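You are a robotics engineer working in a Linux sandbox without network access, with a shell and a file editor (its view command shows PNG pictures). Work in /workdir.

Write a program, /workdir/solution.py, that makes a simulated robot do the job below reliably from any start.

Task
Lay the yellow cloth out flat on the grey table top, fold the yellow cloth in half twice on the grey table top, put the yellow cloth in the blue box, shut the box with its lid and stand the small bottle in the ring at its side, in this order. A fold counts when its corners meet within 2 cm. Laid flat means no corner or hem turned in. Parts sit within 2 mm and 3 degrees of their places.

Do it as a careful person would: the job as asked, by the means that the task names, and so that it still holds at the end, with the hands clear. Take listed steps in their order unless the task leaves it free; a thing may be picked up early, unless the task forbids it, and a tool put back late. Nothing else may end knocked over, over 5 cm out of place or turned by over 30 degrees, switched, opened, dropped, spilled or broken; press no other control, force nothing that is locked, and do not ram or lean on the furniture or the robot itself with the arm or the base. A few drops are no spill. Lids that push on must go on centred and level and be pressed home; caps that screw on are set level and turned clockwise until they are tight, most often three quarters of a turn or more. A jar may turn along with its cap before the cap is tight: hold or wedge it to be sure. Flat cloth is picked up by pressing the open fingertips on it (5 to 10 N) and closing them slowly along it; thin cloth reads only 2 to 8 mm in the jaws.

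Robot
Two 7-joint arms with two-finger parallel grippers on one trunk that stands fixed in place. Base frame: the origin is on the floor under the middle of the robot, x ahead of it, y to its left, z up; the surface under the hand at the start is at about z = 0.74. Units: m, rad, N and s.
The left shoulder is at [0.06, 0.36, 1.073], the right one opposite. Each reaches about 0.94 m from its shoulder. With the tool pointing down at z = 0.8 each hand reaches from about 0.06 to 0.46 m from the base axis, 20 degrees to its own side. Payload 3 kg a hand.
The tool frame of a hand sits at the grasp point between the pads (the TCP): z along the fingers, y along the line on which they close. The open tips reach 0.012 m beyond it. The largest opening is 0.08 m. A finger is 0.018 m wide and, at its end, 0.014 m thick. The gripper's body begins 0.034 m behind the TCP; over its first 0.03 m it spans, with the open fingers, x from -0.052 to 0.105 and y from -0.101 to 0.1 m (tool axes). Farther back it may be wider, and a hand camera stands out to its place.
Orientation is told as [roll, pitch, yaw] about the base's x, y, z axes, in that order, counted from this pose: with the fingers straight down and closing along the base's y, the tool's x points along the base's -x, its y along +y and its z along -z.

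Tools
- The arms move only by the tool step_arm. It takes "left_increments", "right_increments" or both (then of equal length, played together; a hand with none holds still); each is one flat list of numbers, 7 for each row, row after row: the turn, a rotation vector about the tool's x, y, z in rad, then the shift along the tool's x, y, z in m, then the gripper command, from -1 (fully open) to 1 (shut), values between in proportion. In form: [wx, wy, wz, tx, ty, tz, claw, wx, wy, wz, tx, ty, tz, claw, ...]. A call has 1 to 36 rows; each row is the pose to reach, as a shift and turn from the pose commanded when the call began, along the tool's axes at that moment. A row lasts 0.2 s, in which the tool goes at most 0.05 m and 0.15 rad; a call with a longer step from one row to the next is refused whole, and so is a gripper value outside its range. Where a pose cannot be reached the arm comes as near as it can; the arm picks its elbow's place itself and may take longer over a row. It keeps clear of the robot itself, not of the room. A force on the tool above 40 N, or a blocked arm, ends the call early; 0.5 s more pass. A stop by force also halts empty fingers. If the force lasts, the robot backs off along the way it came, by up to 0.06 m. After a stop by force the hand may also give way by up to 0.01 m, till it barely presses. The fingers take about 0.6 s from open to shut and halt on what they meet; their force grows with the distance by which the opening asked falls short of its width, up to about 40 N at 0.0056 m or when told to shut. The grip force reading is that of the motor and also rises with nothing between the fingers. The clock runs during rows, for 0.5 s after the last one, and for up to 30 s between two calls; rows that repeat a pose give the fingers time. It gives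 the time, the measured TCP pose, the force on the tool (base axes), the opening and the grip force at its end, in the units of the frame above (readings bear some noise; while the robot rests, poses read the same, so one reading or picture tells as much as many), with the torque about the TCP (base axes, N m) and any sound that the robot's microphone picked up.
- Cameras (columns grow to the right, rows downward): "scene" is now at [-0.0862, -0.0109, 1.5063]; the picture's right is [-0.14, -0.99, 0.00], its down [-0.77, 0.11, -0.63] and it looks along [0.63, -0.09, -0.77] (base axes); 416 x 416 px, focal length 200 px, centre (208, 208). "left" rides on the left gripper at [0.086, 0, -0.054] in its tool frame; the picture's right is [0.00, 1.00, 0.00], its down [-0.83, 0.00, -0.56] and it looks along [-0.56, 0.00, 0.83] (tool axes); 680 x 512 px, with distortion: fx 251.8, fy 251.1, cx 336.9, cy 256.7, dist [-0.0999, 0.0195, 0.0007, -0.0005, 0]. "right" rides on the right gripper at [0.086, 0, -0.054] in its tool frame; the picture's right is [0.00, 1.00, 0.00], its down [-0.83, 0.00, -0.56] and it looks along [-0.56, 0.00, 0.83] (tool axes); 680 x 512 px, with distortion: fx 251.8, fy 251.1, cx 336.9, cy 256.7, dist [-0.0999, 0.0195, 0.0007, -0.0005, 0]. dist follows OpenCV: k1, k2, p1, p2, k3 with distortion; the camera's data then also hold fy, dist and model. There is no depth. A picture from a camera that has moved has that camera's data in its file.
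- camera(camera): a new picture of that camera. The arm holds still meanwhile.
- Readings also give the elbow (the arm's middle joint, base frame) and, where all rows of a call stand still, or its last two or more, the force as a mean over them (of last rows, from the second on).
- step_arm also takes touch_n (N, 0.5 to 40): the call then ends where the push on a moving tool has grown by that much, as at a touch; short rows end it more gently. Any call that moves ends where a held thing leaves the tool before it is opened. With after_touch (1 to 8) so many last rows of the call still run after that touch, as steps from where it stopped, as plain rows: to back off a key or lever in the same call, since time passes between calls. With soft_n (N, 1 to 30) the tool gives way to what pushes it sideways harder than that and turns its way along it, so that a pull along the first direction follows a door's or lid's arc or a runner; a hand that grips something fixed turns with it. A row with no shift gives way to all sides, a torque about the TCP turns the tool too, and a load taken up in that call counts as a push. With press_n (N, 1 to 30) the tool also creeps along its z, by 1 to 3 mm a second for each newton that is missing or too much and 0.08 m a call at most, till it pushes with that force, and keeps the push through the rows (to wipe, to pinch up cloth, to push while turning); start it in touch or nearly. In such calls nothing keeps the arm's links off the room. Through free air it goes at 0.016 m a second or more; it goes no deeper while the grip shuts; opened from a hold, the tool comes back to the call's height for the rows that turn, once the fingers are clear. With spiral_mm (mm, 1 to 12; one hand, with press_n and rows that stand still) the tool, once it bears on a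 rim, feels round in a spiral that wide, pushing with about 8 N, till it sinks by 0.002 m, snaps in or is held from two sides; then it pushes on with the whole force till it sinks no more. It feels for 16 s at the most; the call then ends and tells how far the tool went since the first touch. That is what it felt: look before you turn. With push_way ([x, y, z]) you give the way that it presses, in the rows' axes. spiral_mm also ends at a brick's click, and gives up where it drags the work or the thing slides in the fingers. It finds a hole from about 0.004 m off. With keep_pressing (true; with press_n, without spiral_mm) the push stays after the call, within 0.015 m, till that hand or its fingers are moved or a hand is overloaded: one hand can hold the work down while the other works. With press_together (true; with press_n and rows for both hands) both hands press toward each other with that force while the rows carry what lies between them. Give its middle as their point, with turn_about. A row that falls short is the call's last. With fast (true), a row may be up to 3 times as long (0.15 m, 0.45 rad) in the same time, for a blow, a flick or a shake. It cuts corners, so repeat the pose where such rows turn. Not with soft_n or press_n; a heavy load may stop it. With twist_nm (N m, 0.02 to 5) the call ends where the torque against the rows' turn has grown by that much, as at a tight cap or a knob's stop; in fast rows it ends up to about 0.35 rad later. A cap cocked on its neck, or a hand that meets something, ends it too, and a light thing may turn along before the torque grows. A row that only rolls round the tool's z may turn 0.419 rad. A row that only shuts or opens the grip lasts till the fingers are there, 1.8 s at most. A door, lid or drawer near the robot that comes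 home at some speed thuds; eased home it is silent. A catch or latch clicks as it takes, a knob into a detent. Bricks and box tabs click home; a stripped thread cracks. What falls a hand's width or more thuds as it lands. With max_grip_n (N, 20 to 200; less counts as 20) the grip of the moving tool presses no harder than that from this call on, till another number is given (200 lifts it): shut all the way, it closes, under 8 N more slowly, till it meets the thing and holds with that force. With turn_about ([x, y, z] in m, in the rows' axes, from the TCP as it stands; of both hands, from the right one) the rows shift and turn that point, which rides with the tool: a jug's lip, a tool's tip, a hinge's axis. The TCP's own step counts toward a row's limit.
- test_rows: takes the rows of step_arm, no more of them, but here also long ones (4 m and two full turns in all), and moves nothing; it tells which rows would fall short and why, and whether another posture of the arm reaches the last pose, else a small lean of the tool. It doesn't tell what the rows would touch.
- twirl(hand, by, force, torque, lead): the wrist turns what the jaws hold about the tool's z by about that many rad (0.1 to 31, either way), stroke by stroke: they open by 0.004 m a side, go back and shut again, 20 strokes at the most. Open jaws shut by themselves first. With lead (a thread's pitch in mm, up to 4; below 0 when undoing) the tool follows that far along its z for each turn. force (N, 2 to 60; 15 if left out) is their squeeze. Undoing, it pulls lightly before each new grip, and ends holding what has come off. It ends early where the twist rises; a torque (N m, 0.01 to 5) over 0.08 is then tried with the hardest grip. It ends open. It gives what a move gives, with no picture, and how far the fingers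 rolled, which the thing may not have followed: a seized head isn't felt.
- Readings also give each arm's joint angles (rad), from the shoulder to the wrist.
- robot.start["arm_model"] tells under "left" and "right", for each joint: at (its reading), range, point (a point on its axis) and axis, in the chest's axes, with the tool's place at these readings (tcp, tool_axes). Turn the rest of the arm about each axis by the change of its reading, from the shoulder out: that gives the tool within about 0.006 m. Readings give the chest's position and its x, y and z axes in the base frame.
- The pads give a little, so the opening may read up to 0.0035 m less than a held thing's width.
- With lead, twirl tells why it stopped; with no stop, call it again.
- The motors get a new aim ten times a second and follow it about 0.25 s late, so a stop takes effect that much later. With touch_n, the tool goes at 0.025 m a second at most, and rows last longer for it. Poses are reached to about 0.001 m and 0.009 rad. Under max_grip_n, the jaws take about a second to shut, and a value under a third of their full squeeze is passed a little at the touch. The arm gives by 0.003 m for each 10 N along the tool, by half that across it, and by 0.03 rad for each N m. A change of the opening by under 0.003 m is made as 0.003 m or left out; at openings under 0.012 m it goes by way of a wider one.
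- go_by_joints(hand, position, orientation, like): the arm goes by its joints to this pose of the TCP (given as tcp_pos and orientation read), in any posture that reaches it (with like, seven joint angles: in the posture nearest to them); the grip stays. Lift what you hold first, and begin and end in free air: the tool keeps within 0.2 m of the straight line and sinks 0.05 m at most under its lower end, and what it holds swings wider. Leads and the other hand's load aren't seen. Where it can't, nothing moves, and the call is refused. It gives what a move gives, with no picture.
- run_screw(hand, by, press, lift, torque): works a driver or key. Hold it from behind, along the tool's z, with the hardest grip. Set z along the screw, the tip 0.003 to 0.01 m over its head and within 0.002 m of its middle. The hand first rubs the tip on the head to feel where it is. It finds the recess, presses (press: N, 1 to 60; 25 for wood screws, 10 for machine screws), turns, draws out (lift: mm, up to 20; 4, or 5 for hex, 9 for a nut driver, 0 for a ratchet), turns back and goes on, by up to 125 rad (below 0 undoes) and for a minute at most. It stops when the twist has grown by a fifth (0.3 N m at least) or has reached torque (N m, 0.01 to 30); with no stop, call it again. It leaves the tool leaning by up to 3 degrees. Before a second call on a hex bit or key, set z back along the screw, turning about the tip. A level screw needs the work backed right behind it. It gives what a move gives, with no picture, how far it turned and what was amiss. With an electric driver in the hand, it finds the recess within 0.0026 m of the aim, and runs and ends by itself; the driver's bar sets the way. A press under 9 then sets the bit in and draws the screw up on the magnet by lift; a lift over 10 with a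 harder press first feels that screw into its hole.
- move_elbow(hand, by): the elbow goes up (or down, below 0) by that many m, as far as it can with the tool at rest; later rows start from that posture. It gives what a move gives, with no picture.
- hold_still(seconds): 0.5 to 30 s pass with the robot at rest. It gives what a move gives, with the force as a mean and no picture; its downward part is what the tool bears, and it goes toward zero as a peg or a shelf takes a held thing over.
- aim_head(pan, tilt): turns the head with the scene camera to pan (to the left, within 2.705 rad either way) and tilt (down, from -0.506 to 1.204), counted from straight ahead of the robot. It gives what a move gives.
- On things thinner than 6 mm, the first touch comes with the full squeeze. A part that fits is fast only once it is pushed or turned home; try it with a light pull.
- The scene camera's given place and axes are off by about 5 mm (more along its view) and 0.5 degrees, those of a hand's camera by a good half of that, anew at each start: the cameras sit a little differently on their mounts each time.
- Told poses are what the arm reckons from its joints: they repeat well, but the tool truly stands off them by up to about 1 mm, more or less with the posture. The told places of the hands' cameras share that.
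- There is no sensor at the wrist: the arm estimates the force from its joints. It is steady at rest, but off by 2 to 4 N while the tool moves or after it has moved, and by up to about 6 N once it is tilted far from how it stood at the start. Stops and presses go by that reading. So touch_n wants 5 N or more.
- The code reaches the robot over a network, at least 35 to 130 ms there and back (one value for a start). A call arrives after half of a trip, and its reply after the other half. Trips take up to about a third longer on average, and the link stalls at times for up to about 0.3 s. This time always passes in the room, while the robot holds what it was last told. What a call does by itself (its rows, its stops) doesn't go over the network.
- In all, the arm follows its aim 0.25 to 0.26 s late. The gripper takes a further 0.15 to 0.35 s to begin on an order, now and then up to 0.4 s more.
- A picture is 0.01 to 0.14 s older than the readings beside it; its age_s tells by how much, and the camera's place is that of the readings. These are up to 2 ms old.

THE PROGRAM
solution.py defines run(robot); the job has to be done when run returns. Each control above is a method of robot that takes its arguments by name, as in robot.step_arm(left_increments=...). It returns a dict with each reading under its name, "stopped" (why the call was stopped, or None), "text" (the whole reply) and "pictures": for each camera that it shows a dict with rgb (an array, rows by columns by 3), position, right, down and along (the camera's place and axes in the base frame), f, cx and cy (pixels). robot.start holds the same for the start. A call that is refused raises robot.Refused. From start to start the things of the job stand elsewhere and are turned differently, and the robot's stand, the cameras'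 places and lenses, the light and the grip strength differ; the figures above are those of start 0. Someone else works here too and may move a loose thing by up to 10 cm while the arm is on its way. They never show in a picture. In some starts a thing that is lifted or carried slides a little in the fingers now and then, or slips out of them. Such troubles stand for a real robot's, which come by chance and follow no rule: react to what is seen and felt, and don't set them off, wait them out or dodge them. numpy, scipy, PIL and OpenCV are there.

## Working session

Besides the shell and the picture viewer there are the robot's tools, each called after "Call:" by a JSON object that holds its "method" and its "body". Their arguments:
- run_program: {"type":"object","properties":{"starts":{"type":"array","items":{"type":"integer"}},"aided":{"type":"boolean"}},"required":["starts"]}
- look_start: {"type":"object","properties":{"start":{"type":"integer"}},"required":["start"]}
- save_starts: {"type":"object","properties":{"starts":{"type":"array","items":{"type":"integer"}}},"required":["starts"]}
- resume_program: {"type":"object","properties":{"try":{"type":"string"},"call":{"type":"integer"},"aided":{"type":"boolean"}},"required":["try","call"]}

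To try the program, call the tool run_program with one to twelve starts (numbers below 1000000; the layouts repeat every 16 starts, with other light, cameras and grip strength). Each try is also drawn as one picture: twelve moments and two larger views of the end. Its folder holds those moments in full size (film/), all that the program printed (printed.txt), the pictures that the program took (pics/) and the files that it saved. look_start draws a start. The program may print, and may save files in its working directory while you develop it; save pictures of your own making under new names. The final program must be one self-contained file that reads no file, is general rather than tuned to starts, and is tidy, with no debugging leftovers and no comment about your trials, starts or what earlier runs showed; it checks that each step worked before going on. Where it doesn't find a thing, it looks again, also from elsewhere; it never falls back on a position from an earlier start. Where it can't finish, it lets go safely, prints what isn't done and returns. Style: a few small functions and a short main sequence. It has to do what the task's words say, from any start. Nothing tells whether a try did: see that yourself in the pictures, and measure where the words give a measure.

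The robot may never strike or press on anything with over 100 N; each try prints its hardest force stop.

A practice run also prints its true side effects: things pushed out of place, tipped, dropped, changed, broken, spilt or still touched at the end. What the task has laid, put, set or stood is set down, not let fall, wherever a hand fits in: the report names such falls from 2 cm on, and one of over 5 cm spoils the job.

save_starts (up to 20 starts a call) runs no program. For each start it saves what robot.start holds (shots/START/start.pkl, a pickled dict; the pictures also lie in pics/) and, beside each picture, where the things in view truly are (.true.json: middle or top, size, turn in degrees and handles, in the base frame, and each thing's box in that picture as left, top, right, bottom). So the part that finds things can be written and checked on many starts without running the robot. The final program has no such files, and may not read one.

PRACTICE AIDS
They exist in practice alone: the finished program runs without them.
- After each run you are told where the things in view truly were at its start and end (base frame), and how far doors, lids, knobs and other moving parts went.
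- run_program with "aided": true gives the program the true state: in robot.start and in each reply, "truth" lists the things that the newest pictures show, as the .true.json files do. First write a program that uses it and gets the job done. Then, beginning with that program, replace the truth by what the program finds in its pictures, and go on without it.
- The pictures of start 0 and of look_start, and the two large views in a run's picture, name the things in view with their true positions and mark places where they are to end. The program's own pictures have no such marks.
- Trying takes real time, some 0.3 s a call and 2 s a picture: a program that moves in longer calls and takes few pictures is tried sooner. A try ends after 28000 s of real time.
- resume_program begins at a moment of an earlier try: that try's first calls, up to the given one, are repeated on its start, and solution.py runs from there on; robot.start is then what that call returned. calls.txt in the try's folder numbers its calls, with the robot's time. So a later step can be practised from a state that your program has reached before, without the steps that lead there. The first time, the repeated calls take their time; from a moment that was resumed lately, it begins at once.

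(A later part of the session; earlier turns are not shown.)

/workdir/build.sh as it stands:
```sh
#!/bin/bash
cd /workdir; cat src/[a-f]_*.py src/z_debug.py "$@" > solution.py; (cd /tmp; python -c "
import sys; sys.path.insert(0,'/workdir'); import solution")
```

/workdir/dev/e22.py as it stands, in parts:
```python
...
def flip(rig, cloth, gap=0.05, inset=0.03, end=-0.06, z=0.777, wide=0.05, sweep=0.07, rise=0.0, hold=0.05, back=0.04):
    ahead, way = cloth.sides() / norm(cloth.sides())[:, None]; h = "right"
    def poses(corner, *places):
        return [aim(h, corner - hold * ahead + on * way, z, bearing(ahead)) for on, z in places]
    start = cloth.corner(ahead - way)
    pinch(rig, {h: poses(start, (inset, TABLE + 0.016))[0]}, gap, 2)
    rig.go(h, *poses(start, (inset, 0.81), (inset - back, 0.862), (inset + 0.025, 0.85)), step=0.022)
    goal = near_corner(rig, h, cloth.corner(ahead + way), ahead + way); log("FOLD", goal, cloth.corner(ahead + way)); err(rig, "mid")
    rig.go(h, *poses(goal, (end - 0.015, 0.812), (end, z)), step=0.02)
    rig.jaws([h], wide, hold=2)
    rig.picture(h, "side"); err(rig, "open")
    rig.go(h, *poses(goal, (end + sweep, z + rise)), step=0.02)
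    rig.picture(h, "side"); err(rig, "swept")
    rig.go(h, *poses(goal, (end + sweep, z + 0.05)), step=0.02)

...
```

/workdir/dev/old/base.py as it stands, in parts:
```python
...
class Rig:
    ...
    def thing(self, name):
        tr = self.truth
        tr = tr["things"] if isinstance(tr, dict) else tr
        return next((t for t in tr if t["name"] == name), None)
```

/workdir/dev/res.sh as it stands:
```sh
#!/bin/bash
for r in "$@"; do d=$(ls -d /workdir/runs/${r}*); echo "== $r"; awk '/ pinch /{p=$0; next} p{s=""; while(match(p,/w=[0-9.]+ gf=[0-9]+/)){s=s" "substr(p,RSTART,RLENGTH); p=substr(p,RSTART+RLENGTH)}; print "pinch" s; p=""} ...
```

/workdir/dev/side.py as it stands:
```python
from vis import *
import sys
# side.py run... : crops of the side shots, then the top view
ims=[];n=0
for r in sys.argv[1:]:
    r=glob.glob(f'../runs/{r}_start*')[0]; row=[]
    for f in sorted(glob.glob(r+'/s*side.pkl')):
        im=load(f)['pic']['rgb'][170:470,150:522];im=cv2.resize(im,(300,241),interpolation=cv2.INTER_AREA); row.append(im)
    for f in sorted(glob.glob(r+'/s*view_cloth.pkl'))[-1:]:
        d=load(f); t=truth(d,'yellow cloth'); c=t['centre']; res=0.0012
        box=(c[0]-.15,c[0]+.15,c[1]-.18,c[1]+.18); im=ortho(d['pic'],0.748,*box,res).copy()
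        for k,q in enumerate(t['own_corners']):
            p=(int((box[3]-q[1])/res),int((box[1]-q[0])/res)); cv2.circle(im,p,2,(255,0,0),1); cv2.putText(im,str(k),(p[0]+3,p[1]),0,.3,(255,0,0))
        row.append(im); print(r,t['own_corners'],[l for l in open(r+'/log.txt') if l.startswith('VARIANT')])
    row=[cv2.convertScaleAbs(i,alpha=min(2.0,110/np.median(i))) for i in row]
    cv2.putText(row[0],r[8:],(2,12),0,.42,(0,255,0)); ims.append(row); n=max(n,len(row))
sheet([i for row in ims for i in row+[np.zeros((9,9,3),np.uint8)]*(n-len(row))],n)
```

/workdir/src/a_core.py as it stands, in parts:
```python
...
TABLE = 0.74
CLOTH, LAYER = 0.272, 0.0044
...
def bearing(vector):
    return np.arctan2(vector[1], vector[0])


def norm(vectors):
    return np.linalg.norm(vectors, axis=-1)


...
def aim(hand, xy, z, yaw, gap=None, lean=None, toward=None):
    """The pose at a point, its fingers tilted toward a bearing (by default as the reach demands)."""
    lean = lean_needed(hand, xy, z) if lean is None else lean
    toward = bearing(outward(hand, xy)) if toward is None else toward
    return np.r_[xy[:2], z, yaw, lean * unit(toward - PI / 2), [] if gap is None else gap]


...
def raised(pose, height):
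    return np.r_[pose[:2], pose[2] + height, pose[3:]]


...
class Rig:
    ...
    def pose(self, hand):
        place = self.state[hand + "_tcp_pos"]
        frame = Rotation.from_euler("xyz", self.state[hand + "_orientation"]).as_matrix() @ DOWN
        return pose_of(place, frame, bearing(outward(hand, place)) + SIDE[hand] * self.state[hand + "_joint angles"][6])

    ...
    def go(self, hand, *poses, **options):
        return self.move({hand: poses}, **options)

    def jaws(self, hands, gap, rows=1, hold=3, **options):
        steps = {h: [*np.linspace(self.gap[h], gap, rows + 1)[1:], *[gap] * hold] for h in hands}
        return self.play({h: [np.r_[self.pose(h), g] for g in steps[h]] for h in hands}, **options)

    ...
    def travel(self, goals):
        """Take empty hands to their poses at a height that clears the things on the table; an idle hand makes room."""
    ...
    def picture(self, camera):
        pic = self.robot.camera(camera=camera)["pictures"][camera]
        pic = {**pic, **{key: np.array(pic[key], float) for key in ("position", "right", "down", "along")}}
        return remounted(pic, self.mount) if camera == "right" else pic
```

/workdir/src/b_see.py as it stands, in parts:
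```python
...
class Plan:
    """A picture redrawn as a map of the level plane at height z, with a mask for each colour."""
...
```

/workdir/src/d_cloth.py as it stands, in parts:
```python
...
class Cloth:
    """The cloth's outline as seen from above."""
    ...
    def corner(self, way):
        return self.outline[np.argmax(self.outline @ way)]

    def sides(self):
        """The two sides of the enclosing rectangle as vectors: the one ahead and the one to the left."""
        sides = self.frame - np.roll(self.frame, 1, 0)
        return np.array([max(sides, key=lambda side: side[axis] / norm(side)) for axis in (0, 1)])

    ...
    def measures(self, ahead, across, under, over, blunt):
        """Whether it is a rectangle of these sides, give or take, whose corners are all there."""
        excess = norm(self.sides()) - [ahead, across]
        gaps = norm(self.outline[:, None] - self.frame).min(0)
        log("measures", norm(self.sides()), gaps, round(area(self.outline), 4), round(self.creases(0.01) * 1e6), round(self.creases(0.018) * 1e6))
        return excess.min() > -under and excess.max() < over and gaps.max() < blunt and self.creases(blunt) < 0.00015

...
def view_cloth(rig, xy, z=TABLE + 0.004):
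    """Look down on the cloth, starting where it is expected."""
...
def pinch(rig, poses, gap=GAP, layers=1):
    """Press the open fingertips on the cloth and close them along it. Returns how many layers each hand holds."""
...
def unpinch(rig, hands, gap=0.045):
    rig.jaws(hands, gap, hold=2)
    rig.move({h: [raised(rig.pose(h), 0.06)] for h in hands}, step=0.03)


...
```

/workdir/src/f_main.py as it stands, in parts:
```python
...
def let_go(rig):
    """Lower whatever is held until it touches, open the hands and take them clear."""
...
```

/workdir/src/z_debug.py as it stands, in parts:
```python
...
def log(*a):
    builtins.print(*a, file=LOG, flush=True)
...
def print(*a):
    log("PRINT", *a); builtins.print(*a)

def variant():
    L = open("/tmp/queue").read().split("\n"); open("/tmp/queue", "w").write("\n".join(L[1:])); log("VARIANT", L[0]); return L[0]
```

View /tmp/m.png

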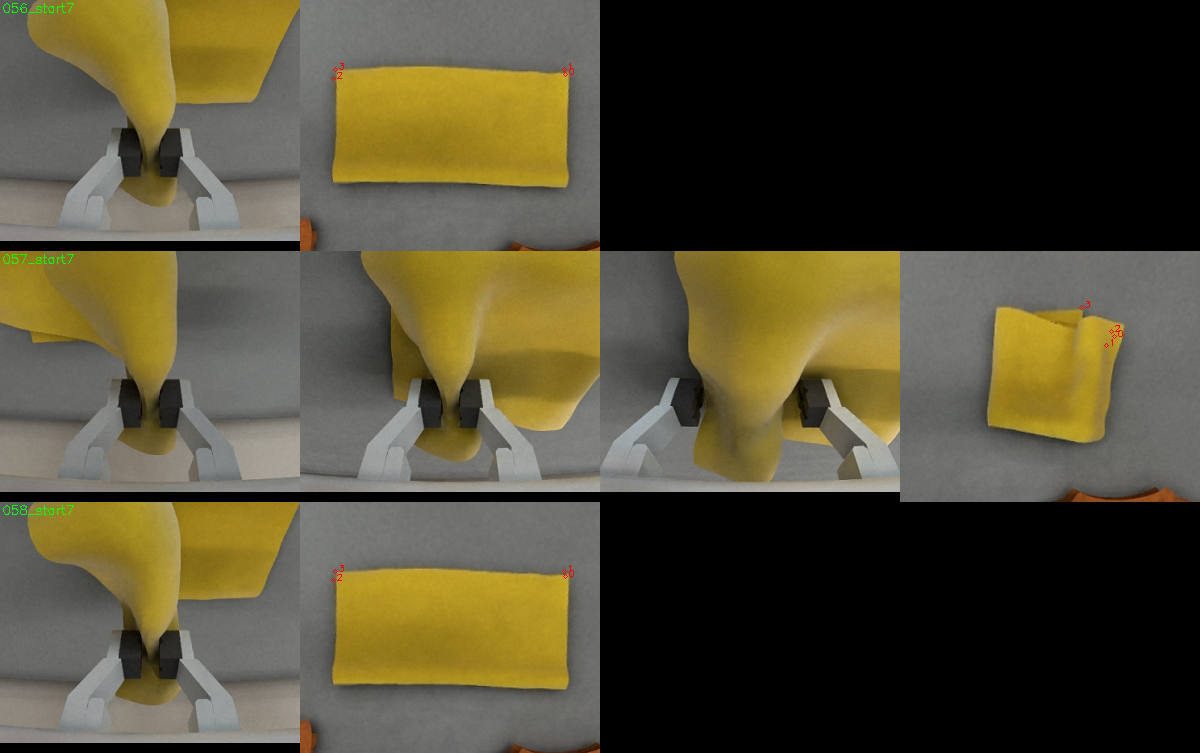

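```bash
cd /workdir && sed -i 's/goal = near_corner(rig, h, cloth.corner(ahead + way), ahead + way)/goal = near_corner(rig, h, start + 0.165 * way, ahead + way)/' dev/e22.py && ./build.sh dev/e22.py; cat > /tmp/queue <<'EOF'
flip, dict()
flip, dict(gap=0.044, inset=0.027, end=-0.055, wide=0.07, sweep=0.08, z=0.78)
flip, dict(gap=0.044, inset=0.027, end=-0.055, wide=0.04, sweep=0.06, z=0.785, hold=0.035)
EOF
```

```text
(no output)
```

Call:
{"method": "resume_program", "body": {"try": "052_start7", "call": 98, "aided": true}}

```text
start 7: the program ran to its end; ended at 241 s after 18 calls; force stops 0; side effects: none; picture: runs/059_start7/film.png
truly, at the start (base frame, m): yellow cloth middle [0.542, -0.427, 0.755], its own corners [[0.513, -0.442, 0.743], [0.546, -0.55, 0.745], [0.654, -0.518, 0.743], [0.613, -0.342, 0.743]], 46% lying open; grey table top top [0.597, -0.203, 0.74], turned 90.0 degrees; cloth box top [0.365, -0.699, 0.744], turned -85.0 degrees; blue box middle [0.367, -0.717, 0.762], turned -85.0 degrees; blue lid middle [0.641, -0.644, 0.757], turned -12.0 degrees; small bottle middle [0.575, -0.817, 0.787], turned 84.0 degrees; folded orange t-shirt middle [0.449, -0.165, 0.771], turned -89.0 degrees; folded orange t-shirt middle [0.452, -0.16, 0.75], turned -91.0 degrees; orange t-shirt middle [0.474, 0.234, 0.766], its own corners (two of the hem, then the upper outer ends) [[0.492, 0.227, 0.741], [0.458, 0.285, 0.741], [0.436, 0.321, 0.745], [0.54, 0.161, 0.741]], the middle of its top edge [0.474, 0.349, 0.741], 24% lying open
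truly, at the end (base frame, m): yellow cloth middle [0.692, -0.01, 0.756], its own corners [[0.762, -0.019, 0.78], [0.764, -0.019, 0.768], [0.733, 0.074, 0.743], [0.745, 0.07, 0.745]], 26% lying open; grey table top top [0.597, -0.203, 0.74], turned 90.0 degrees; blue box middle [0.367, -0.717, 0.762], turned -85.0 degrees; blue lid middle [0.641, -0.644, 0.757], turned -12.0 degrees; small bottle middle [0.575, -0.817, 0.787], turned 84.0 degrees; orange t-shirt middle [0.474, 0.234, 0.766], its own corners (two of the hem, then the upper outer ends) [[0.492, 0.227, 0.741], [0.458, 0.285, 0.741], [0.436, 0.321, 0.745], [0.54, 0.161, 0.741]], the middle of its top edge [0.474, 0.349, 0.741], 24% lying open; folded orange t-shirt middle [0.441, -0.165, 0.771], turned -87.0 degrees; folded orange t-shirt middle [0.443, -0.16, 0.75], turned -89.0 degrees
```

Call:
{"method": "resume_program", "body": {"try": "052_start7", "call": 98, "aided": true}}

```text
start 7: the program ran to its end; ended at 242 s after 18 calls; force stops 0; side effects: none; picture: runs/060_start7/film.png
truly, at the start (base frame, m): yellow cloth middle [0.542, -0.427, 0.755], its own corners [[0.513, -0.442, 0.743], [0.546, -0.55, 0.745], [0.654, -0.518, 0.743], [0.613, -0.342, 0.743]], 46% lying open; grey table top top [0.597, -0.203, 0.74], turned 90.0 degrees; cloth box top [0.365, -0.699, 0.744], turned -85.0 degrees; blue box middle [0.367, -0.717, 0.762], turned -85.0 degrees; blue lid middle [0.641, -0.644, 0.757], turned -12.0 degrees; small bottle middle [0.575, -0.817, 0.787], turned 84.0 degrees; folded orange t-shirt middle [0.449, -0.165, 0.771], turned -89.0 degrees; folded orange t-shirt middle [0.452, -0.16, 0.75], turned -91.0 degrees; orange t-shirt middle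 [0.474, 0.234, 0.766], its own corners (two of the hem, then the upper outer ends) [[0.492, 0.227, 0.741], [0.458, 0.285, 0.741], [0.436, 0.321, 0.745], [0.54, 0.161, 0.741]], the middle of its top edge [0.474, 0.349, 0.741], 24% lying open
truly, at the end (base frame, m): yellow cloth middle [0.684, -0.064, 0.753], its own corners [[0.749, 0.012, 0.745], [0.762, -0.015, 0.762], [0.742, -0.002, 0.743], [0.753, -0.007, 0.745]], 29% lying open; grey table top top [0.597, -0.203, 0.74], turned 90.0 degrees; blue box middle [0.367, -0.717, 0.762], turned -85.0 degrees; blue lid middle [0.641, -0.644, 0.757], turned -12.0 degrees; small bottle middle [0.575, -0.817, 0.787], turned 84.0 degrees; orange t-shirt middle [0.474, 0.234, 0.766], its own corners (two of the hem, then the upper outer ends) [[0.492, 0.227, 0.741], [0.458, 0.285, 0.741], [0.436, 0.321, 0.745], [0.54, 0.161, 0.741]], the middle of its top edge [0.474, 0.349, 0.741], 24% lying open; folded orange t-shirt middle [0.441, -0.165, 0.771], turned -87.0 degrees; folded orange t-shirt middle [0.443, -0.16, 0.75], turned -89.0 degrees
```

Call:
{"method": "resume_program", "body": {"try": "052_start7", "call": 98, "aided": true}}

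```text
start 7: the program ran to its end; ended at 240 s after 18 calls; force stops 0; side effects: none; picture: runs/061_start7/film.png
truly, at the start (base frame, m): yellow cloth middle [0.542, -0.427, 0.755], its own corners [[0.513, -0.442, 0.743], [0.546, -0.55, 0.745], [0.654, -0.518, 0.743], [0.613, -0.342, 0.743]], 46% lying open; grey table top top [0.597, -0.203, 0.74], turned 90.0 degrees; cloth box top [0.365, -0.699, 0.744], turned -85.0 degrees; blue box middle [0.367, -0.717, 0.762], turned -85.0 degrees; blue lid middle [0.641, -0.644, 0.757], turned -12.0 degrees; small bottle middle [0.575, -0.817, 0.787], turned 84.0 degrees; folded orange t-shirt middle [0.449, -0.165, 0.771], turned -89.0 degrees; folded orange t-shirt middle [0.452, -0.16, 0.75], turned -91.0 degrees; orange t-shirt middle [0.474, 0.234, 0.766], its own corners (two of the hem, then the upper outer ends) [[0.492, 0.227, 0.741], [0.458, 0.285, 0.741], [0.436, 0.321, 0.745], [0.54, 0.161, 0.741]], the middle of its top edge [0.474, 0.349, 0.741], 24% lying open
truly, at the end (base frame, m): yellow cloth middle [0.698, -0.061, 0.753], its own corners [[0.77, 0.01, 0.745], [0.778, -0.015, 0.759], [0.755, -0.001, 0.743], [0.766, -0.006, 0.744]], 29% lying open; grey table top top [0.597, -0.203, 0.74], turned 90.0 degrees; blue box middle [0.367, -0.717, 0.762], turned -85.0 degrees; blue lid middle [0.641, -0.644, 0.757], turned -12.0 degrees; small bottle middle [0.575, -0.817, 0.787], turned 84.0 degrees; orange t-shirt middle [0.474, 0.234, 0.766], its own corners (two of the hem, then the upper outer ends) [[0.492, 0.227, 0.741], [0.458, 0.285, 0.741], [0.436, 0.321, 0.745], [0.54, 0.161, 0.741]], the middle of its top edge [0.474, 0.349, 0.741], 24% lying open; folded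 orange t-shirt middle [0.441, -0.165, 0.771], turned -87.0 degrees; folded orange t-shirt middle [0.443, -0.16, 0.75], turned -89.0 degrees
```

```bash
cd /workdir; dev/res.sh 059 060 061; cd dev; python side.py 059 060 061 >/dev/null
```

```text
== 059
VARIANT flip, dict()
ERR strip [0 -276 16] [6 -276 4] [-6 2 3] [6 -2 5] max 278.0
pinch w=0.0086 gf=25
ERR mid [-14 -137 101] [-15 -139 85] [-5 3 3] [5 -3 5] max 142.0
ERR open [0 -100 36] [5 -97 27] [-5 3 3] [5 -3 5] max 103.0
ERR swept [21 -97 35] [24 -94 27] [-6 2 3] [6 -2 5] max 103.0
measures [0.1637 0.1348] [0.006 0.0104 0.0195 0.0332] 0.019 3004 2480
ERR end [23 -91 40] [25 -91 28] [-6 2 3] [6 -2 5] max 98.0
== 060
VARIANT flip, dict(gap=0.044, inset=0.027, end=-0.055, wide=0.07, sweep=0.08, z=0.78)
ERR strip [0 -276 16] [6 -276 4] [-6 2 3] [6 -2 5] max 278.0
pinch w=0.0085 gf=24
ERR mid [-5 -134 107] [-6 -142 86] [-5 2 3] [5 -2 5] max 144.0
ERR open [6 -68 42] [6 -78 35] [-6 2 3] [6 -2 5] max 81.0
ERR swept [2 16 5] [10 -18 42] [-6 2 3] [6 -2 5] max 35.0
measures [0.1524 0.1517] [0.0103 0.0102 0.0227 0.022 ] 0.021 1261 268
ERR end [2 16 5] [14 -10 22] [-6 2 3] [6 -2 5] max 30.0
== 061
VARIANT flip, dict(gap=0.044, inset=0.027, end=-0.055, wide=0.04, sweep=0.06, z=0.785, hold=0.035)
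ERR strip [0 -276 16] [6 -276 4] [-6 2 3] [6 -2 5] max 278.0
pinch w=0.0086 gf=23
ERR mid [-14 -126 102] [-12 -129 87] [-6 3 3] [6 -3 5] max 132.0
ERR open [8 -71 37] [8 -79 31] [-6 3 3] [6 -3 5] max 83.0
ERR swept [10 13 5] [2 -18 37] [-6 3 3] [6 -3 4] max 32.0
measures [0.1555 0.1505] [0.0114 0.0118 0.0208 0.0202] 0.0212 1427 517
ERR end [10 14 5] [18 -12 19] [-6 2 3] [6 -2 4] max 27.0
```

View /tmp/m.png

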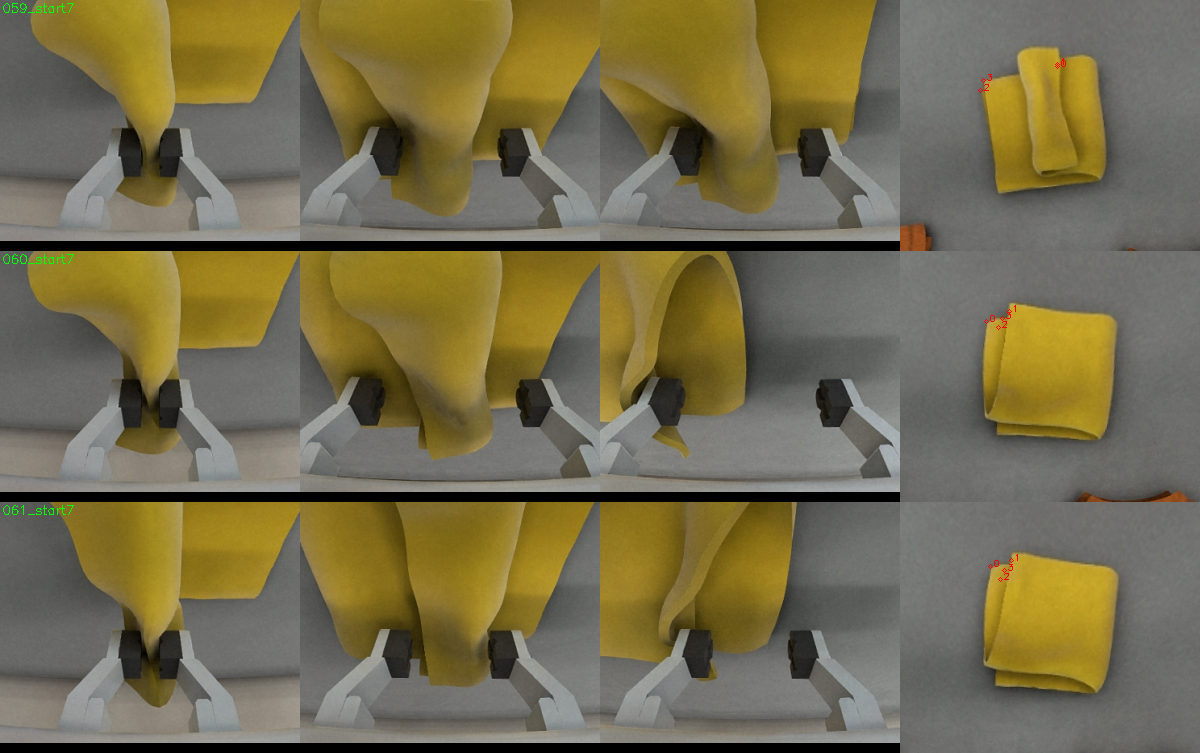

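```bash
cd /workdir && for r in 025 026 027; do echo == $r; grep -h "shot" runs/${r}_start7/log.txt | cut -c1-170; done; cat runs/061_start7/log.txt | cut -c1-140 | grep "^t="
```

```text
== 025
== 026
  shot 1 left box_cloth-search [[0.755, -0.132, 0.746], [0.759, -0.129, 0.756], [0.757, 0.137, 0.753], [0.751, 0.142, 0.743]] 0.51
  shot 2 right box_cloth-search [[0.755, -0.132, 0.746], [0.759, -0.129, 0.756], [0.757, 0.137, 0.753], [0.751, 0.142, 0.743]] 0.51
  shot 3 right box_cloth-measure_box [[0.755, -0.132, 0.746], [0.759, -0.129, 0.756], [0.757, 0.137, 0.753], [0.751, 0.142, 0.743]] 0.51
  shot 4 right box_cloth-measure_box [[0.755, -0.132, 0.746], [0.759, -0.129, 0.756], [0.757, 0.137, 0.753], [0.751, 0.142, 0.743]] 0.51
  shot 5 right box_cloth-measure_box [[0.755, -0.132, 0.746], [0.759, -0.129, 0.756], [0.757, 0.137, 0.753], [0.751, 0.142, 0.743]] 0.51
  shot 6 right box_cloth-view_cloth [[0.755, -0.132, 0.746], [0.759, -0.129, 0.756], [0.757, 0.137, 0.753], [0.751, 0.142, 0.743]] 0.51
  shot 7 right drag_out-hanging_length [[0.681, 0.283, 0.925], [0.695, 0.354, 0.944], [0.58, 0.329, 1.153], [0.68, 0.252, 1.072]] 0.15
  shot 8 right box_cloth-view_cloth [[0.672, 0.159, 0.745], [0.688, 0.167, 0.756], [0.565, -0.069, 0.745], [0.649, -0.033, 0.744]] 0.43
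  shot 9 scene spread-hanging_length [[0.638, 0.138, 0.853], [0.641, 0.134, 1.073], [0.634, -0.13, 1.071], [0.678, -0.126, 0.859]] 0.11
  shot 10 right box_cloth-view_cloth [[0.653, 0.139, 0.747], [0.794, 0.134, 0.749], [0.79, -0.138, 0.75], [0.642, -0.137, 0.743]] 0.76
  shot 11 scene spread-hanging_length [[0.646, 0.138, 1.075], [0.676, 0.161, 0.854], [0.664, -0.113, 0.828], [0.634, -0.129, 1.074]] 0.13
== 027
  shot 1 left box_cloth-search [[0.755, -0.132, 0.746], [0.759, -0.129, 0.756], [0.757, 0.137, 0.753], [0.751, 0.142, 0.743]] 0.51
  shot 2 right box_cloth-search [[0.755, -0.132, 0.746], [0.759, -0.129, 0.756], [0.757, 0.137, 0.753], [0.751, 0.142, 0.743]] 0.51
  shot 3 right box_cloth-measure_box [[0.755, -0.132, 0.746], [0.759, -0.129, 0.756], [0.757, 0.137, 0.753], [0.751, 0.142, 0.743]] 0.51
  shot 4 right box_cloth-measure_box [[0.755, -0.132, 0.746], [0.759, -0.129, 0.756], [0.757, 0.137, 0.753], [0.751, 0.142, 0.743]] 0.51
  shot 5 right box_cloth-measure_box [[0.755, -0.132, 0.746], [0.759, -0.129, 0.756], [0.757, 0.137, 0.753], [0.751, 0.142, 0.743]] 0.51
  shot 6 right box_cloth-view_cloth [[0.755, -0.132, 0.746], [0.759, -0.129, 0.756], [0.757, 0.137, 0.753], [0.751, 0.142, 0.743]] 0.51
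  shot 7 right box_cloth-fold [[0.75, -0.101, 0.821], [0.75, -0.109, 0.845], [0.77, 0.037, 0.753], [0.764, 0.042, 0.743]] 0.28
  shot 8 right side [[0.754, -0.037, 0.768], [0.757, -0.039, 0.778], [0.77, 0.037, 0.753], [0.764, 0.042, 0.743]] 0.26
  shot 9 right side [[0.752, -0.052, 0.77], [0.758, -0.044, 0.786], [0.775, 0.02, 0.753], [0.769, 0.025, 0.743]] 0.26
  shot 10 right side [[0.755, 0.055, 0.76], [0.754, 0.069, 0.75], [0.767, 0.055, 0.75], [0.76, 0.06, 0.743]] 0.26
  shot 11 right box_cloth-view_cloth [[0.755, 0.055, 0.76], [0.754, 0.069, 0.75], [0.767, 0.055, 0.75], [0.76, 0.06, 0.743]] 0.26
  shot 12 right box_cloth-measure_box [[0.755, 0.055, 0.76], [0.754, 0.069, 0.75], [0.767, 0.055, 0.75], [0.76, 0.06, 0.743]] 0.26
  shot 13 right box_cloth-measure_box [[0.755, 0.055, 0.76], [0.754, 0.069, 0.75], [0.767, 0.055, 0.75], [0.76, 0.06, 0.743]] 0.26
  shot 14 right box_cloth-measure_box [[0.755, 0.055, 0.76], [0.754, 0.069, 0.75], [0.767, 0.055, 0.75], [0.76, 0.06, 0.743]] 0.26
  shot 15 right side [[0.426, -0.699, 0.912], [0.427, -0.691, 0.89], [0.436, -0.697, 0.893], [0.378, -0.653, 0.747]] 0.14
  shot 16 right side [[0.42, -0.639, 0.769], [0.42, -0.629, 0.748], [0.437, -0.651, 0.748], [0.375, -0.655, 0.746]] 0.23
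  shot 17 right box_cloth-view_cloth [[0.429, -0.651, 0.757], [0.428, -0.638, 0.747], [0.442, -0.666, 0.749], [0.377, -0.666, 0.747]] 0.26
t=217.9 view_cloth R [ 0.64   0.001  1.05   0.    -0.002  0.   ] F=[-1.6, 0.5, -0.7] w=0.0799 gf=0 E=[ 0.24 -0.25  1.33] q=[ 0.6  0.4 -0.   
t=220.1 pinch R [ 0.711 -0.14   0.82  -0.02   0.004 -0.004] F=[-1.4, 1.7, -0.5] w=0.0439 gf=0 E=[ 0.32 -0.26  1.25] q=[ 0.4  0.7 -0.1  1.6  
t=223.6 pinch R [ 0.71  -0.14   0.762 -0.028  0.004 -0.   ] F=[-0.7, 0.6, 1.1] w=0.0439 gf=0 E=[ 0.33 -0.25  1.22] q=[ 0.4  0.9 -0.1  1.6  0
t=225.6 pinch R [ 0.71  -0.14   0.758 -0.028  0.003 -0.003] F=[-1.4, -1.2, 8.8] w=0.0439 gf=0 E=[ 0.33 -0.25  1.21] q=[ 0.4  0.9 -0.1  1.6  
t=228.2 pinch R [ 0.711 -0.138  0.758 -0.028  0.003 -0.   ] F=[-1.9, 0.4, 9.6] w=0.0092 gf=24 E=[ 0.34 -0.25  1.21] q=[ 0.4  0.9 -0.1  1.6  
t=229.2 pinch R [ 0.71  -0.14   0.769 -0.028 -0.002  0.004] F=[-1.4, 1.3, -0.2] w=0.0086 gf=23 E=[ 0.33 -0.25  1.22] q=[ 0.4  0.8 -0.1  1.6 
t=231.4 flip R [ 0.711 -0.115  0.85  -0.021 -0.     0.   ] F=[-0.7, -0.3, -0.4] w=0.0086 gf=22 E=[ 0.31 -0.25  1.26] q=[ 0.4  0.7 -0.1  1.6 
t=233.1 flip R [ 0.729 -0.062  0.786 -0.019 -0.     0.   ] F=[-1.1, 1.4, -0.8] w=0.0086 gf=22 E=[ 0.33 -0.23  1.19] q=[ 0.5  0.9 -0.1  1.4  
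t=234.7 flip R [ 0.728 -0.062  0.785 -0.03  -0.     0.   ] F=[-2.1, 0.9, 0.4] w=0.0396 gf=0 E=[ 0.33 -0.23  1.19] q=[ 0.5  0.9 -0.1  1.4  0.
t=236.0 flip R [ 0.73  -0.002  0.785 -0.021 -0.002  0.   ] F=[0.1, -1.3, -0.1] w=0.0396 gf=0 E=[ 0.34 -0.2   1.16] q=[ 0.5  1.1 -0.1  1.2  0
t=237.3 flip R [ 0.73  -0.003  0.835 -0.021 -0.     0.   ] F=[-0.8, 0.6, -1.2] w=0.0396 gf=0 E=[ 0.33 -0.21  1.19] q=[ 0.5  1.  -0.1  1.2  0
t=238.3 view_cloth R [ 0.73  -0.003  0.9   -0.021 -0.     0.   ] F=[0.0, 1.0, -1.4] w=0.0396 gf=0 E=[ 0.32 -0.22  1.22] q=[ 0.5  0.9 -0.1  1
t=239.8 view_cloth R [ 0.624 -0.03   1.049  0.     0.002 -0.004] F=[-0.5, 0.4, -1.2] w=0.0796 gf=0 E=[ 0.21 -0.27  1.34] q=[ 0.6  0.3 -0.1  
```

```bash
cd /workdir && cat > dev/e23.py <<'EOF'
def err(g, tag):
    c = np.array(g.thing("yellow cloth")["own_corners"]) * 1000
    log("ERR", tag, *(c - [*c[1, :2], 740]).round().astype(int), "at", c[1, :2], "max", norm(c[:, None, :2] - c[:, :2]).max().round())

def near_corner(rig, h, guess, way, z=TABLE + 0.006):
    plan = Plan(rig.picture(h, "side"), z, guess, 0.06, 0.001)
    return Cloth(plan).corner(way)

def rub(rig, cloth, by=0.015, press=5, inset=0.03, hold=0.03, gap=0.0):
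    ahead, left = cloth.sides() / norm(cloth.sides())[:, None]; h = "right"; way = -left
    xy = cloth.corner(ahead + way) - hold * ahead - inset * way
    rig.travel({h: aim(h, xy, 0.82, bearing(ahead), gap)})
    rig.go(h, aim(h, xy, 0.768, bearing(ahead)), step=0.02)
    rig.jaws([h], gap, hold=6, press_n=press)
    rig.go(h, rig.pose(h) + np.r_[by * way, 0, 0, 0, 0], step=0.004, hold=1, press_n=press)
    rig.go(h, raised(rig.pose(h), 0.06), step=0.03)

def flip(rig, cloth, gap=0.044, inset=0.027, end=-0.035, z=0.795, wide=0.04, lean=0.7, hold=0.045, on=0.02, out=0.07):
    ahead, left = cloth.sides() / norm(cloth.sides())[:, None]; h = "right"; way = -left
    def poses(corner, *places):
        return [aim(h, corner - hold * ahead + on * way, z, bearing(ahead), None, *lean, toward=bearing(-way) if lean else None) for on, z, *lean in places]
    start = cloth.corner(ahead - way)
    pinch(rig, {h: poses(start, (inset, TABLE + 0.016))[0]}, gap, 2)
    rig.go(h, *poses(start, (inset, 0.8), (inset + on, 0.85), (inset + on + 0.05, 0.87)), step=0.022)
    goal = near_corner(rig, h, start + 0.23 * way, ahead + way); log("FOLD", goal, cloth.corner(ahead + way)); err(rig, "mid")
    rig.go(h, *poses(goal, (end - 0.04, 0.84, lean), (end, z, lean)), step=0.02)
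    rig.jaws([h], wide, hold=2)
    rig.picture(h, "side"); err(rig, "open")
    rig.go(h, *poses(goal, (end + out * np.sin(lean), z + out * np.cos(lean), lean)), step=0.015)
    rig.picture(h, "side"); err(rig, "swept")

def run(robot):
    g = Rig(robot); V, W = eval(variant()); near = 0.568
    c = view_cloth(g, np.array([0.7, 0]), 0.75); err(g, "strip")
    if V is not None:
        rub(g, c, **V)
        c = view_cloth(g, np.array([0.7, 0]), 0.75); c.measures(CLOTH, CLOTH, 0, 0, 0); err(g, "rubbed")
    flip(g, c, **W)
    c = view_cloth(g, c.centre - [0, 0.05], 0.758); c.measures(CLOTH, CLOTH, 0, 0, 0); err(g, "end")
EOF
./build.sh dev/e23.py; cat > /tmp/queue <<'EOF'
dict(), dict()
dict(press=2, by=0.02), dict(lean=0.9, z=0.812, end=-0.045)
EOF
```

```text
(no output)
```

Call:
{"method": "resume_program", "body": {"try": "052_start7", "call": 98, "aided": true}}

```text
start 7: the program ran to its end; ended at 254 s after 26 calls; force stops 0; side effects: none; picture: runs/062_start7/film.png
truly, at the start (base frame, m): yellow cloth middle [0.542, -0.427, 0.755], its own corners [[0.513, -0.442, 0.743], [0.546, -0.55, 0.745], [0.654, -0.518, 0.743], [0.613, -0.342, 0.743]], 46% lying open; grey table top top [0.597, -0.203, 0.74], turned 90.0 degrees; cloth box top [0.365, -0.699, 0.744], turned -85.0 degrees; blue box middle [0.367, -0.717, 0.762], turned -85.0 degrees; blue lid middle [0.641, -0.644, 0.757], turned -12.0 degrees; small bottle middle [0.575, -0.817, 0.787], turned 84.0 degrees; folded orange t-shirt middle [0.449, -0.165, 0.771], turned -89.0 degrees; folded orange t-shirt middle [0.452, -0.16, 0.75], turned -91.0 degrees; orange t-shirt middle [0.474, 0.234, 0.766], its own corners (two of the hem, then the upper outer ends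) [[0.492, 0.227, 0.741], [0.458, 0.285, 0.741], [0.436, 0.321, 0.745], [0.54, 0.161, 0.741]], the middle of its top edge [0.474, 0.349, 0.741], 24% lying open
truly, at the end (base frame, m): yellow cloth middle [0.702, -0.086, 0.756], its own corners [[0.754, -0.154, 0.755], [0.76, -0.153, 0.744], [0.777, -0.117, 0.767], [0.781, -0.129, 0.778]], 25% lying open; grey table top top [0.597, -0.203, 0.74], turned 90.0 degrees; blue box middle [0.367, -0.717, 0.762], turned -85.0 degrees; blue lid middle [0.641, -0.644, 0.757], turned -12.0 degrees; small bottle middle [0.575, -0.817, 0.787], turned 84.0 degrees; folded orange t-shirt middle [0.441, -0.165, 0.771], turned -87.0 degrees; orange t-shirt middle [0.474, 0.234, 0.766], its own corners (two of the hem, then the upper outer ends) [[0.492, 0.227, 0.741], [0.458, 0.285, 0.741], [0.436, 0.321, 0.745], [0.54, 0.161, 0.741]], the middle of its top edge [0.474, 0.349, 0.741], 24% lying open; folded orange t-shirt middle [0.443, -0.16, 0.75], turned -89.0 degrees
```

Call:
{"method": "resume_program", "body": {"try": "052_start7", "call": 98, "aided": true}}

```text
start 7: the program ran to its end; ended at 254 s after 26 calls; force stops 0; side effects: none; picture: runs/063_start7/film.png
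truly, at the start (base frame, m): yellow cloth middle [0.542, -0.427, 0.755], its own corners [[0.513, -0.442, 0.743], [0.546, -0.55, 0.745], [0.654, -0.518, 0.743], [0.613, -0.342, 0.743]], 46% lying open; grey table top top [0.597, -0.203, 0.74], turned 90.0 degrees; cloth box top [0.365, -0.699, 0.744], turned -85.0 degrees; blue box middle [0.367, -0.717, 0.762], turned -85.0 degrees; blue lid middle [0.641, -0.644, 0.757], turned -12.0 degrees; small bottle middle [0.575, -0.817, 0.787], turned 84.0 degrees; folded orange t-shirt middle [0.449, -0.165, 0.771], turned -89.0 degrees; folded orange t-shirt middle [0.452, -0.16, 0.75], turned -91.0 degrees; orange t-shirt middle [0.474, 0.234, 0.766], its own corners (two of the hem, then the upper outer ends) [[0.492, 0.227, 0.741], [0.458, 0.285, 0.741], [0.436, 0.321, 0.745], [0.54, 0.161, 0.741]], the middle of its top edge [0.474, 0.349, 0.741], 24% lying open
truly, at the end (base frame, m): yellow cloth middle [0.704, -0.084, 0.755], its own corners [[0.755, -0.155, 0.756], [0.761, -0.155, 0.744], [0.783, -0.08, 0.765], [0.79, -0.102, 0.774]], 26% lying open; grey table top top [0.597, -0.203, 0.74], turned 90.0 degrees; blue box middle [0.367, -0.717, 0.762], turned -85.0 degrees; blue lid middle [0.641, -0.644, 0.757], turned -12.0 degrees; small bottle middle [0.575, -0.817, 0.787], turned 84.0 degrees; folded orange t-shirt middle [0.441, -0.165, 0.771], turned -87.0 degrees; orange t-shirt middle [0.474, 0.234, 0.766], its own corners (two of the hem, then the upper outer ends) [[0.492, 0.227, 0.741], [0.458, 0.285, 0.741], [0.436, 0.321, 0.745], [0.54, 0.161, 0.741]], the middle of its top edge [0.474, 0.349, 0.741], 24% lying open; folded orange t-shirt middle [0.443, -0.16, 0.75], turned -89.0 degrees
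```

```bash
cd /workdir; dev/res.sh 062 063; cd dev; python side.py 062 063 >/dev/null
```

```text
== 062
VARIANT dict(), dict()
ERR strip [-6 -1 16] [0 0 4] [-11 277 3] [0 274 5] at [752. -165.] max 278.0
measures [0.1399 0.2835] [0.004 0.0053 0.01 0.0031] 0.0379 0 0
ERR rubbed [-7 -2 16] [0 0 3] [-6 278 3] [5 274 5] at [752. -180.] max 280.0
pinch w=0.007 gf=21
ERR mid [-6 -2 16] [0 0 4] [-13 151 108] [-13 169 119] at [760. -152.] max 171.0
ERR open [-6 -1 15] [0 0 4] [17 36 27] [21 24 38] at [760. -153.] max 44.0
ERR swept [-6 -1 15] [0 0 4] [17 36 27] [21 24 38] at [760. -153.] max 44.0
measures [0.1755 0.1272] [0.0044 0.015 0.0295 0.0104] 0.0188 3481 2560
ERR end [-6 -1 15] [0 0 4] [17 36 27] [21 24 38] at [760. -153.] max 44.0
== 063
VARIANT dict(press=2, by=0.02), dict(lean=0.9, z=0.812, end=-0.045)
ERR strip [-6 -1 16] [0 0 4] [-11 277 3] [0 274 5] at [752. -165.] max 278.0
measures [0.1399 0.2837] [0.0041 0.0059 0.0092 0.003 ] 0.0379 0 0
ERR rubbed [-7 -2 16] [0 0 4] [-4 278 3] [7 274 5] at [751. -183.] max 280.0
pinch w=0.0074 gf=22
ERR mid [-6 -1 16] [0 0 4] [-14 151 108] [-13 167 117] at [761. -154.] max 168.0
ERR open [-6 0 16] [0 0 4] [22 75 25] [29 53 34] at [761. -155.] max 80.0
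ERR swept [-6 0 16] [0 0 4] [22 75 25] [29 53 34] at [761. -155.] max 80.0
measures [0.1811 0.1289] [0.0062 0.0299 0.0316 0.0119] 0.0195 3572 2644
ERR end [-6 0 16] [0 0 4] [22 75 25] [29 53 34] at [761. -155.] max 80.0
```

View /tmp/m.png

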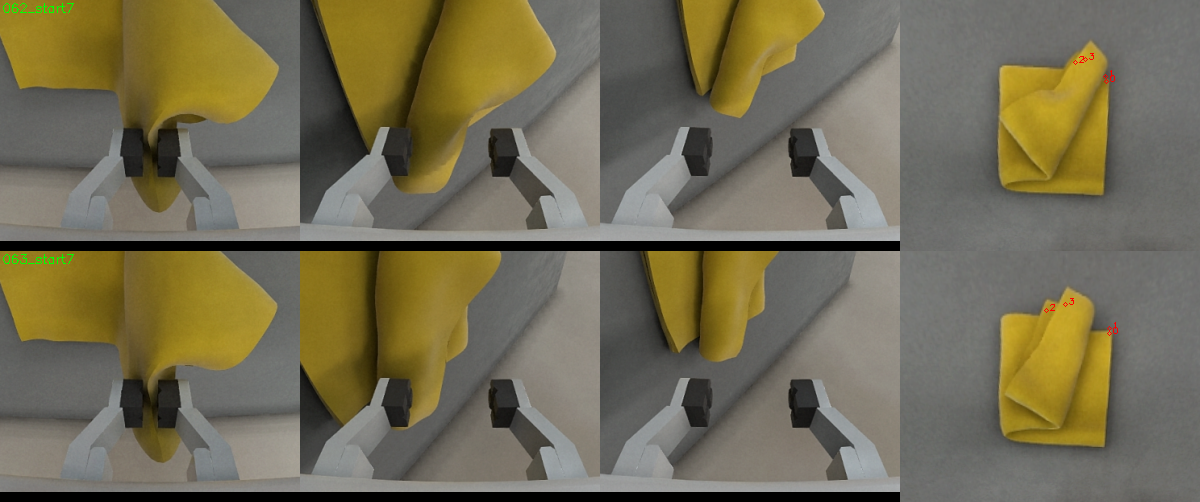

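```bash
cd /workdir && cat > dev/e24.py <<'EOF'
def err(g, tag):
    c = np.array(g.thing("yellow cloth")["own_corners"]) * 1000
    log("ERR", tag, *(c - [*c[1, :2], 740]).round().astype(int), "at", c[1, :2], "max", norm(c[:, None, :2] - c[:, :2]).max().round())

def shear(rig, cloth, side=-1, by=0.015, gap=0.032, inset=0.024, hold=0.02, across=False, lift=0.01):
    ahead, left = cloth.sides() / norm(cloth.sides())[:, None]; h = "right"; way = side * left
    xy = cloth.corner(ahead + way) - hold * ahead - inset * way
    yaw = bearing(left if across else ahead)
    pinch(rig, {h: aim(h, xy, TABLE + 0.016, yaw)}, gap, 2)
    rig.picture(h, "side"); err(rig, "pinched")
    rig.go(h, rig.pose(h) + np.r_[by * way, lift - 0.01, 0, 0, 0], step=0.01)
    rig.picture(h, "side"); err(rig, "moved")
    unpinch(rig, [h], 0.05)

def run(robot):
    g = Rig(robot); near = 0.568
    c = view_cloth(g, np.array([0.7, 0]), 0.75); err(g, "strip")
    for V in eval(variant()):
        try: shear(g, c, **V)
        except Failed as e: print(e); let_go(g)
        c = view_cloth(g, np.array([0.7, 0]), 0.75); c.measures(CLOTH, CLOTH, 0, 0, 0); err(g, "sheared")
EOF
./build.sh dev/e24.py; cat > /tmp/queue <<'EOF'
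[dict(), dict(by=-0.015), dict(by=0.0)]
[dict(across=True, inset=0.03, hold=0.026), dict(across=True, inset=0.135, hold=0.026, by=-0.02), dict(across=True, inset=0.135, hold=0.026, by=0.02)]
EOF
```

```text
(no output)
```

Call:
{"method": "resume_program", "body": {"try": "052_start7", "call": 98, "aided": true}}

```text
start 7: the program ran to its end; ended at 276 s after 41 calls; force stops 0; side effects: none; picture: runs/064_start7/film.png
truly, at the start (base frame, m): yellow cloth middle [0.542, -0.427, 0.755], its own corners [[0.513, -0.442, 0.743], [0.546, -0.55, 0.745], [0.654, -0.518, 0.743], [0.613, -0.342, 0.743]], 46% lying open; grey table top top [0.597, -0.203, 0.74], turned 90.0 degrees; cloth box top [0.365, -0.699, 0.744], turned -85.0 degrees; blue box middle [0.367, -0.717, 0.762], turned -85.0 degrees; blue lid middle [0.641, -0.644, 0.757], turned -12.0 degrees; small bottle middle [0.575, -0.817, 0.787], turned 84.0 degrees; folded orange t-shirt middle [0.449, -0.165, 0.771], turned -89.0 degrees; folded orange t-shirt middle [0.452, -0.16, 0.75], turned -91.0 degrees; orange t-shirt middle [0.474, 0.234, 0.766], its own corners (two of the hem, then the upper outer ends) [[0.492, 0.227, 0.741], [0.458, 0.285, 0.741], [0.436, 0.321, 0.745], [0.54, 0.161, 0.741]], the middle of its top edge [0.474, 0.349, 0.741], 24% lying open
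truly, at the end (base frame, m): yellow cloth middle [0.699, -0.06, 0.747], its own corners [[0.759, -0.174, 0.75], [0.765, -0.188, 0.745], [0.764, 0.073, 0.743], [0.775, 0.066, 0.745]], 49% lying open; grey table top top [0.597, -0.203, 0.74], turned 90.0 degrees; blue box middle [0.367, -0.717, 0.762], turned -85.0 degrees; blue lid middle [0.641, -0.644, 0.757], turned -12.0 degrees; orange t-shirt middle [0.474, 0.234, 0.766], its own corners (two of the hem, then the upper outer ends) [[0.492, 0.227, 0.741], [0.458, 0.285, 0.741], [0.436, 0.321, 0.745], [0.54, 0.161, 0.741]], the middle of its top edge [0.474, 0.349, 0.741], 24% lying open; folded orange t-shirt middle [0.441, -0.165, 0.771], turned -87.0 degrees; folded orange t-shirt middle [0.443, -0.16, 0.75], turned -89.0 degrees
```

Call:
{"method": "resume_program", "body": {"try": "052_start7", "call": 98, "aided": true}}

```text
start 7: the program ran to its end; ended at 290 s after 41 calls; force stops 0; side effects: none; picture: runs/065_start7/film.png
truly, at the start (base frame, m): yellow cloth middle [0.542, -0.427, 0.755], its own corners [[0.513, -0.442, 0.743], [0.546, -0.55, 0.745], [0.654, -0.518, 0.743], [0.613, -0.342, 0.743]], 46% lying open; grey table top top [0.597, -0.203, 0.74], turned 90.0 degrees; cloth box top [0.365, -0.699, 0.744], turned -85.0 degrees; blue box middle [0.367, -0.717, 0.762], turned -85.0 degrees; blue lid middle [0.641, -0.644, 0.757], turned -12.0 degrees; small bottle middle [0.575, -0.817, 0.787], turned 84.0 degrees; folded orange t-shirt middle [0.449, -0.165, 0.771], turned -89.0 degrees; folded orange t-shirt middle [0.452, -0.16, 0.75], turned -91.0 degrees; orange t-shirt middle [0.474, 0.234, 0.766], its own corners (two of the hem, then the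 upper outer ends) [[0.492, 0.227, 0.741], [0.458, 0.285, 0.741], [0.436, 0.321, 0.745], [0.54, 0.161, 0.741]], the middle of its top edge [0.474, 0.349, 0.741], 24% lying open
truly, at the end (base frame, m): yellow cloth middle [0.704, -0.043, 0.748], its own corners [[0.766, -0.168, 0.753], [0.78, -0.167, 0.744], [0.757, 0.091, 0.743], [0.768, 0.089, 0.745]], 49% lying open; grey table top top [0.597, -0.203, 0.74], turned 90.0 degrees; blue box middle [0.367, -0.717, 0.762], turned -85.0 degrees; blue lid middle [0.641, -0.644, 0.757], turned -12.0 degrees; orange t-shirt middle [0.474, 0.234, 0.766], its own corners (two of the hem, then the upper outer ends) [[0.492, 0.227, 0.741], [0.458, 0.285, 0.741], [0.436, 0.321, 0.745], [0.54, 0.161, 0.741]], the middle of its top edge [0.474, 0.349, 0.741], 24% lying open; folded orange t-shirt middle [0.441, -0.165, 0.771], turned -87.0 degrees; folded orange t-shirt middle [0.443, -0.16, 0.75], turned -89.0 degrees
```

```bash
cd /workdir; dev/res.sh 064 065 | grep -v measures
```

```text
== 064
ERR strip [-6 -1 16] [0 0 4] [-11 277 3] [0 274 5] at [752. -165.] max 278.0
VARIANT [dict(), dict(by=-0.015), dict(by=0.0)]
pinch w=0.0052 gf=25
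ERR pinched [-4 6 11] [0 0 3] [1 256 3] [12 253 5] at [749. -159.] max 256.0
ERR moved [-4 6 12] [0 0 3] [13 255 3] [23 251 5] at [748. -174.] max 255.0
ERR sheared [-8 -1 9] [0 0 3] [7 270 3] [17 266 5] at [754. -189.] max 271.0
pinch w=0.0072 gf=10
ERR pinched [-11 -4 17] [0 0 4] [8 247 3] [19 240 5] at [756. -176.] max 252.0
ERR moved [-10 -3 17] [0 0 4] [7 233 3] [18 225 5] at [757. -161.] max 237.0
ERR sheared [-9 -5 10] [0 0 4] [-2 252 3] [9 244 5] at [766. -180.] max 257.0
pinch w=0.0045 gf=25
ERR pinched [-5 12 9] [0 0 4] [1 254 3] [12 247 5] at [763. -181.] max 254.0
ERR moved [-5 11 9] [0 0 4] [1 254 3] [12 247 5] at [763. -181.] max 254.0
ERR sheared [-6 14 10] [0 0 5] [-1 261 3] [10 254 5] at [765. -188.] max 261.0
== 065
ERR strip [-6 -1 16] [0 0 4] [-11 277 3] [0 274 5] at [752. -165.] max 278.0
VARIANT [dict(across=True, inset=0.03, hold=0.026), dict(across=True, inset=0.135, hold=0.026, by=-0.02), dict(across=True, inset=0.135, hold=0.026, b
pinch w=0.0041 gf=25
ERR pinched [-16 1 11] [0 0 4] [-11 275 3] [-1 272 5] at [753. -164.] max 275.0
ERR moved [-19 -2 11] [0 0 4] [-8 273 3] [3 268 5] at [756. -176.] max 275.0
ERR sheared [-19 -2 13] [0 0 3] [-9 272 3] [2 267 5] at [757. -175.] max 274.0
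pinch w=0.0065 gf=11
ERR pinched [-19 -3 12] [0 0 3] [-7 258 3] [4 255 4] at [760. -172.] max 261.0
ERR moved [-19 -5 12] [0 0 3] [-32 253 3] [-21 251 4] at [778. -147.] max 258.0
ERR sheared [-19 -5 12] [0 0 4] [-33 258 3] [-22 256 5] at [777. -148.] max 263.0
pinch w=0.0061 gf=9
ERR pinched [-14 -2 13] [0 0 3] [-33 258 3] [-22 255 4] at [779. -147.] max 261.0
ERR moved [-14 -1 12] [0 0 3] [-24 253 3] [-13 250 4] at [781. -164.] max 254.0
ERR sheared [-14 -1 13] [0 0 4] [-23 258 3] [-12 256 5] at [780. -167.] max 259.0
```

```bash
cd /workdir && tail -3 runs/060_start7/calls.txt; cat > dev/e25.py <<'EOF'
def err(g, tag):
    c = np.array(g.thing("yellow cloth")["own_corners"]) * 1000
    log("ERR", tag, *(c - [*c[2, :2], 740]).round().astype(int), "at", c[2, :2], "max", norm(c[:, None, :2] - c[:, :2]).max().round())

def frame(cloth):
    return cloth.sides() / norm(cloth.sides())[:, None]

def press(rig, cloth, x=0.045, y=-0.058, n=15, by=0.0, gap=0.0):
    ahead, left = frame(cloth); h = "right"; xy = cloth.centre + x * ahead + y * left
    rig.travel({h: aim(h, xy, 0.82, bearing(ahead), gap)})
    rig.go(h, aim(h, xy, 0.775, bearing(ahead)), step=0.02)
    rig.jaws([h], gap, hold=8, press_n=n)
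    if by: rig.go(h, rig.pose(h) + np.r_[by * left, 0, 0, 0, 0], step=0.004, hold=1, press_n=n)
    rig.picture(h, "side"); err(rig, "pressed")
    rig.go(h, raised(rig.pose(h), 0.06), step=0.03)

def pull(rig, cloth, x=0.04, y=0.015, by=0.03, gap=0.034):
    ahead, left = frame(cloth); h = "right"; xy = cloth.centre + x * ahead + y * left
    pinch(rig, {h: aim(h, xy, TABLE + 0.025, bearing(ahead))}, gap, 4)
    rig.go(h, rig.pose(h) + np.r_[by * left, 0.003, 0, 0, 0], step=0.01)
    rig.picture(h, "side"); err(rig, "moved")
    unpinch(rig, [h], 0.05)

def run(robot):
    g = Rig(robot); near = 0.568
    c = view_cloth(g, np.array([0.7, -0.05]), 0.758); err(g, "pack")
    for f, V in eval(variant()):
        try: f(g, c, **V)
        except Failed as e: print(e); let_go(g)
        c = view_cloth(g, c.centre, 0.758); c.measures(CLOTH, CLOTH, 0, 0, 0); err(g, "after")
EOF
./build.sh dev/e25.py; cat > /tmp/queue <<'EOF'
[(press, {}), (press, dict(y=0.02, n=5)), (press, dict(y=-0.04, n=2, by=0.06)), (pull, {})]
EOF
```

```text
114 239.5 s step_arm
115 241.7 s step_arm
116 241.8 s camera
```

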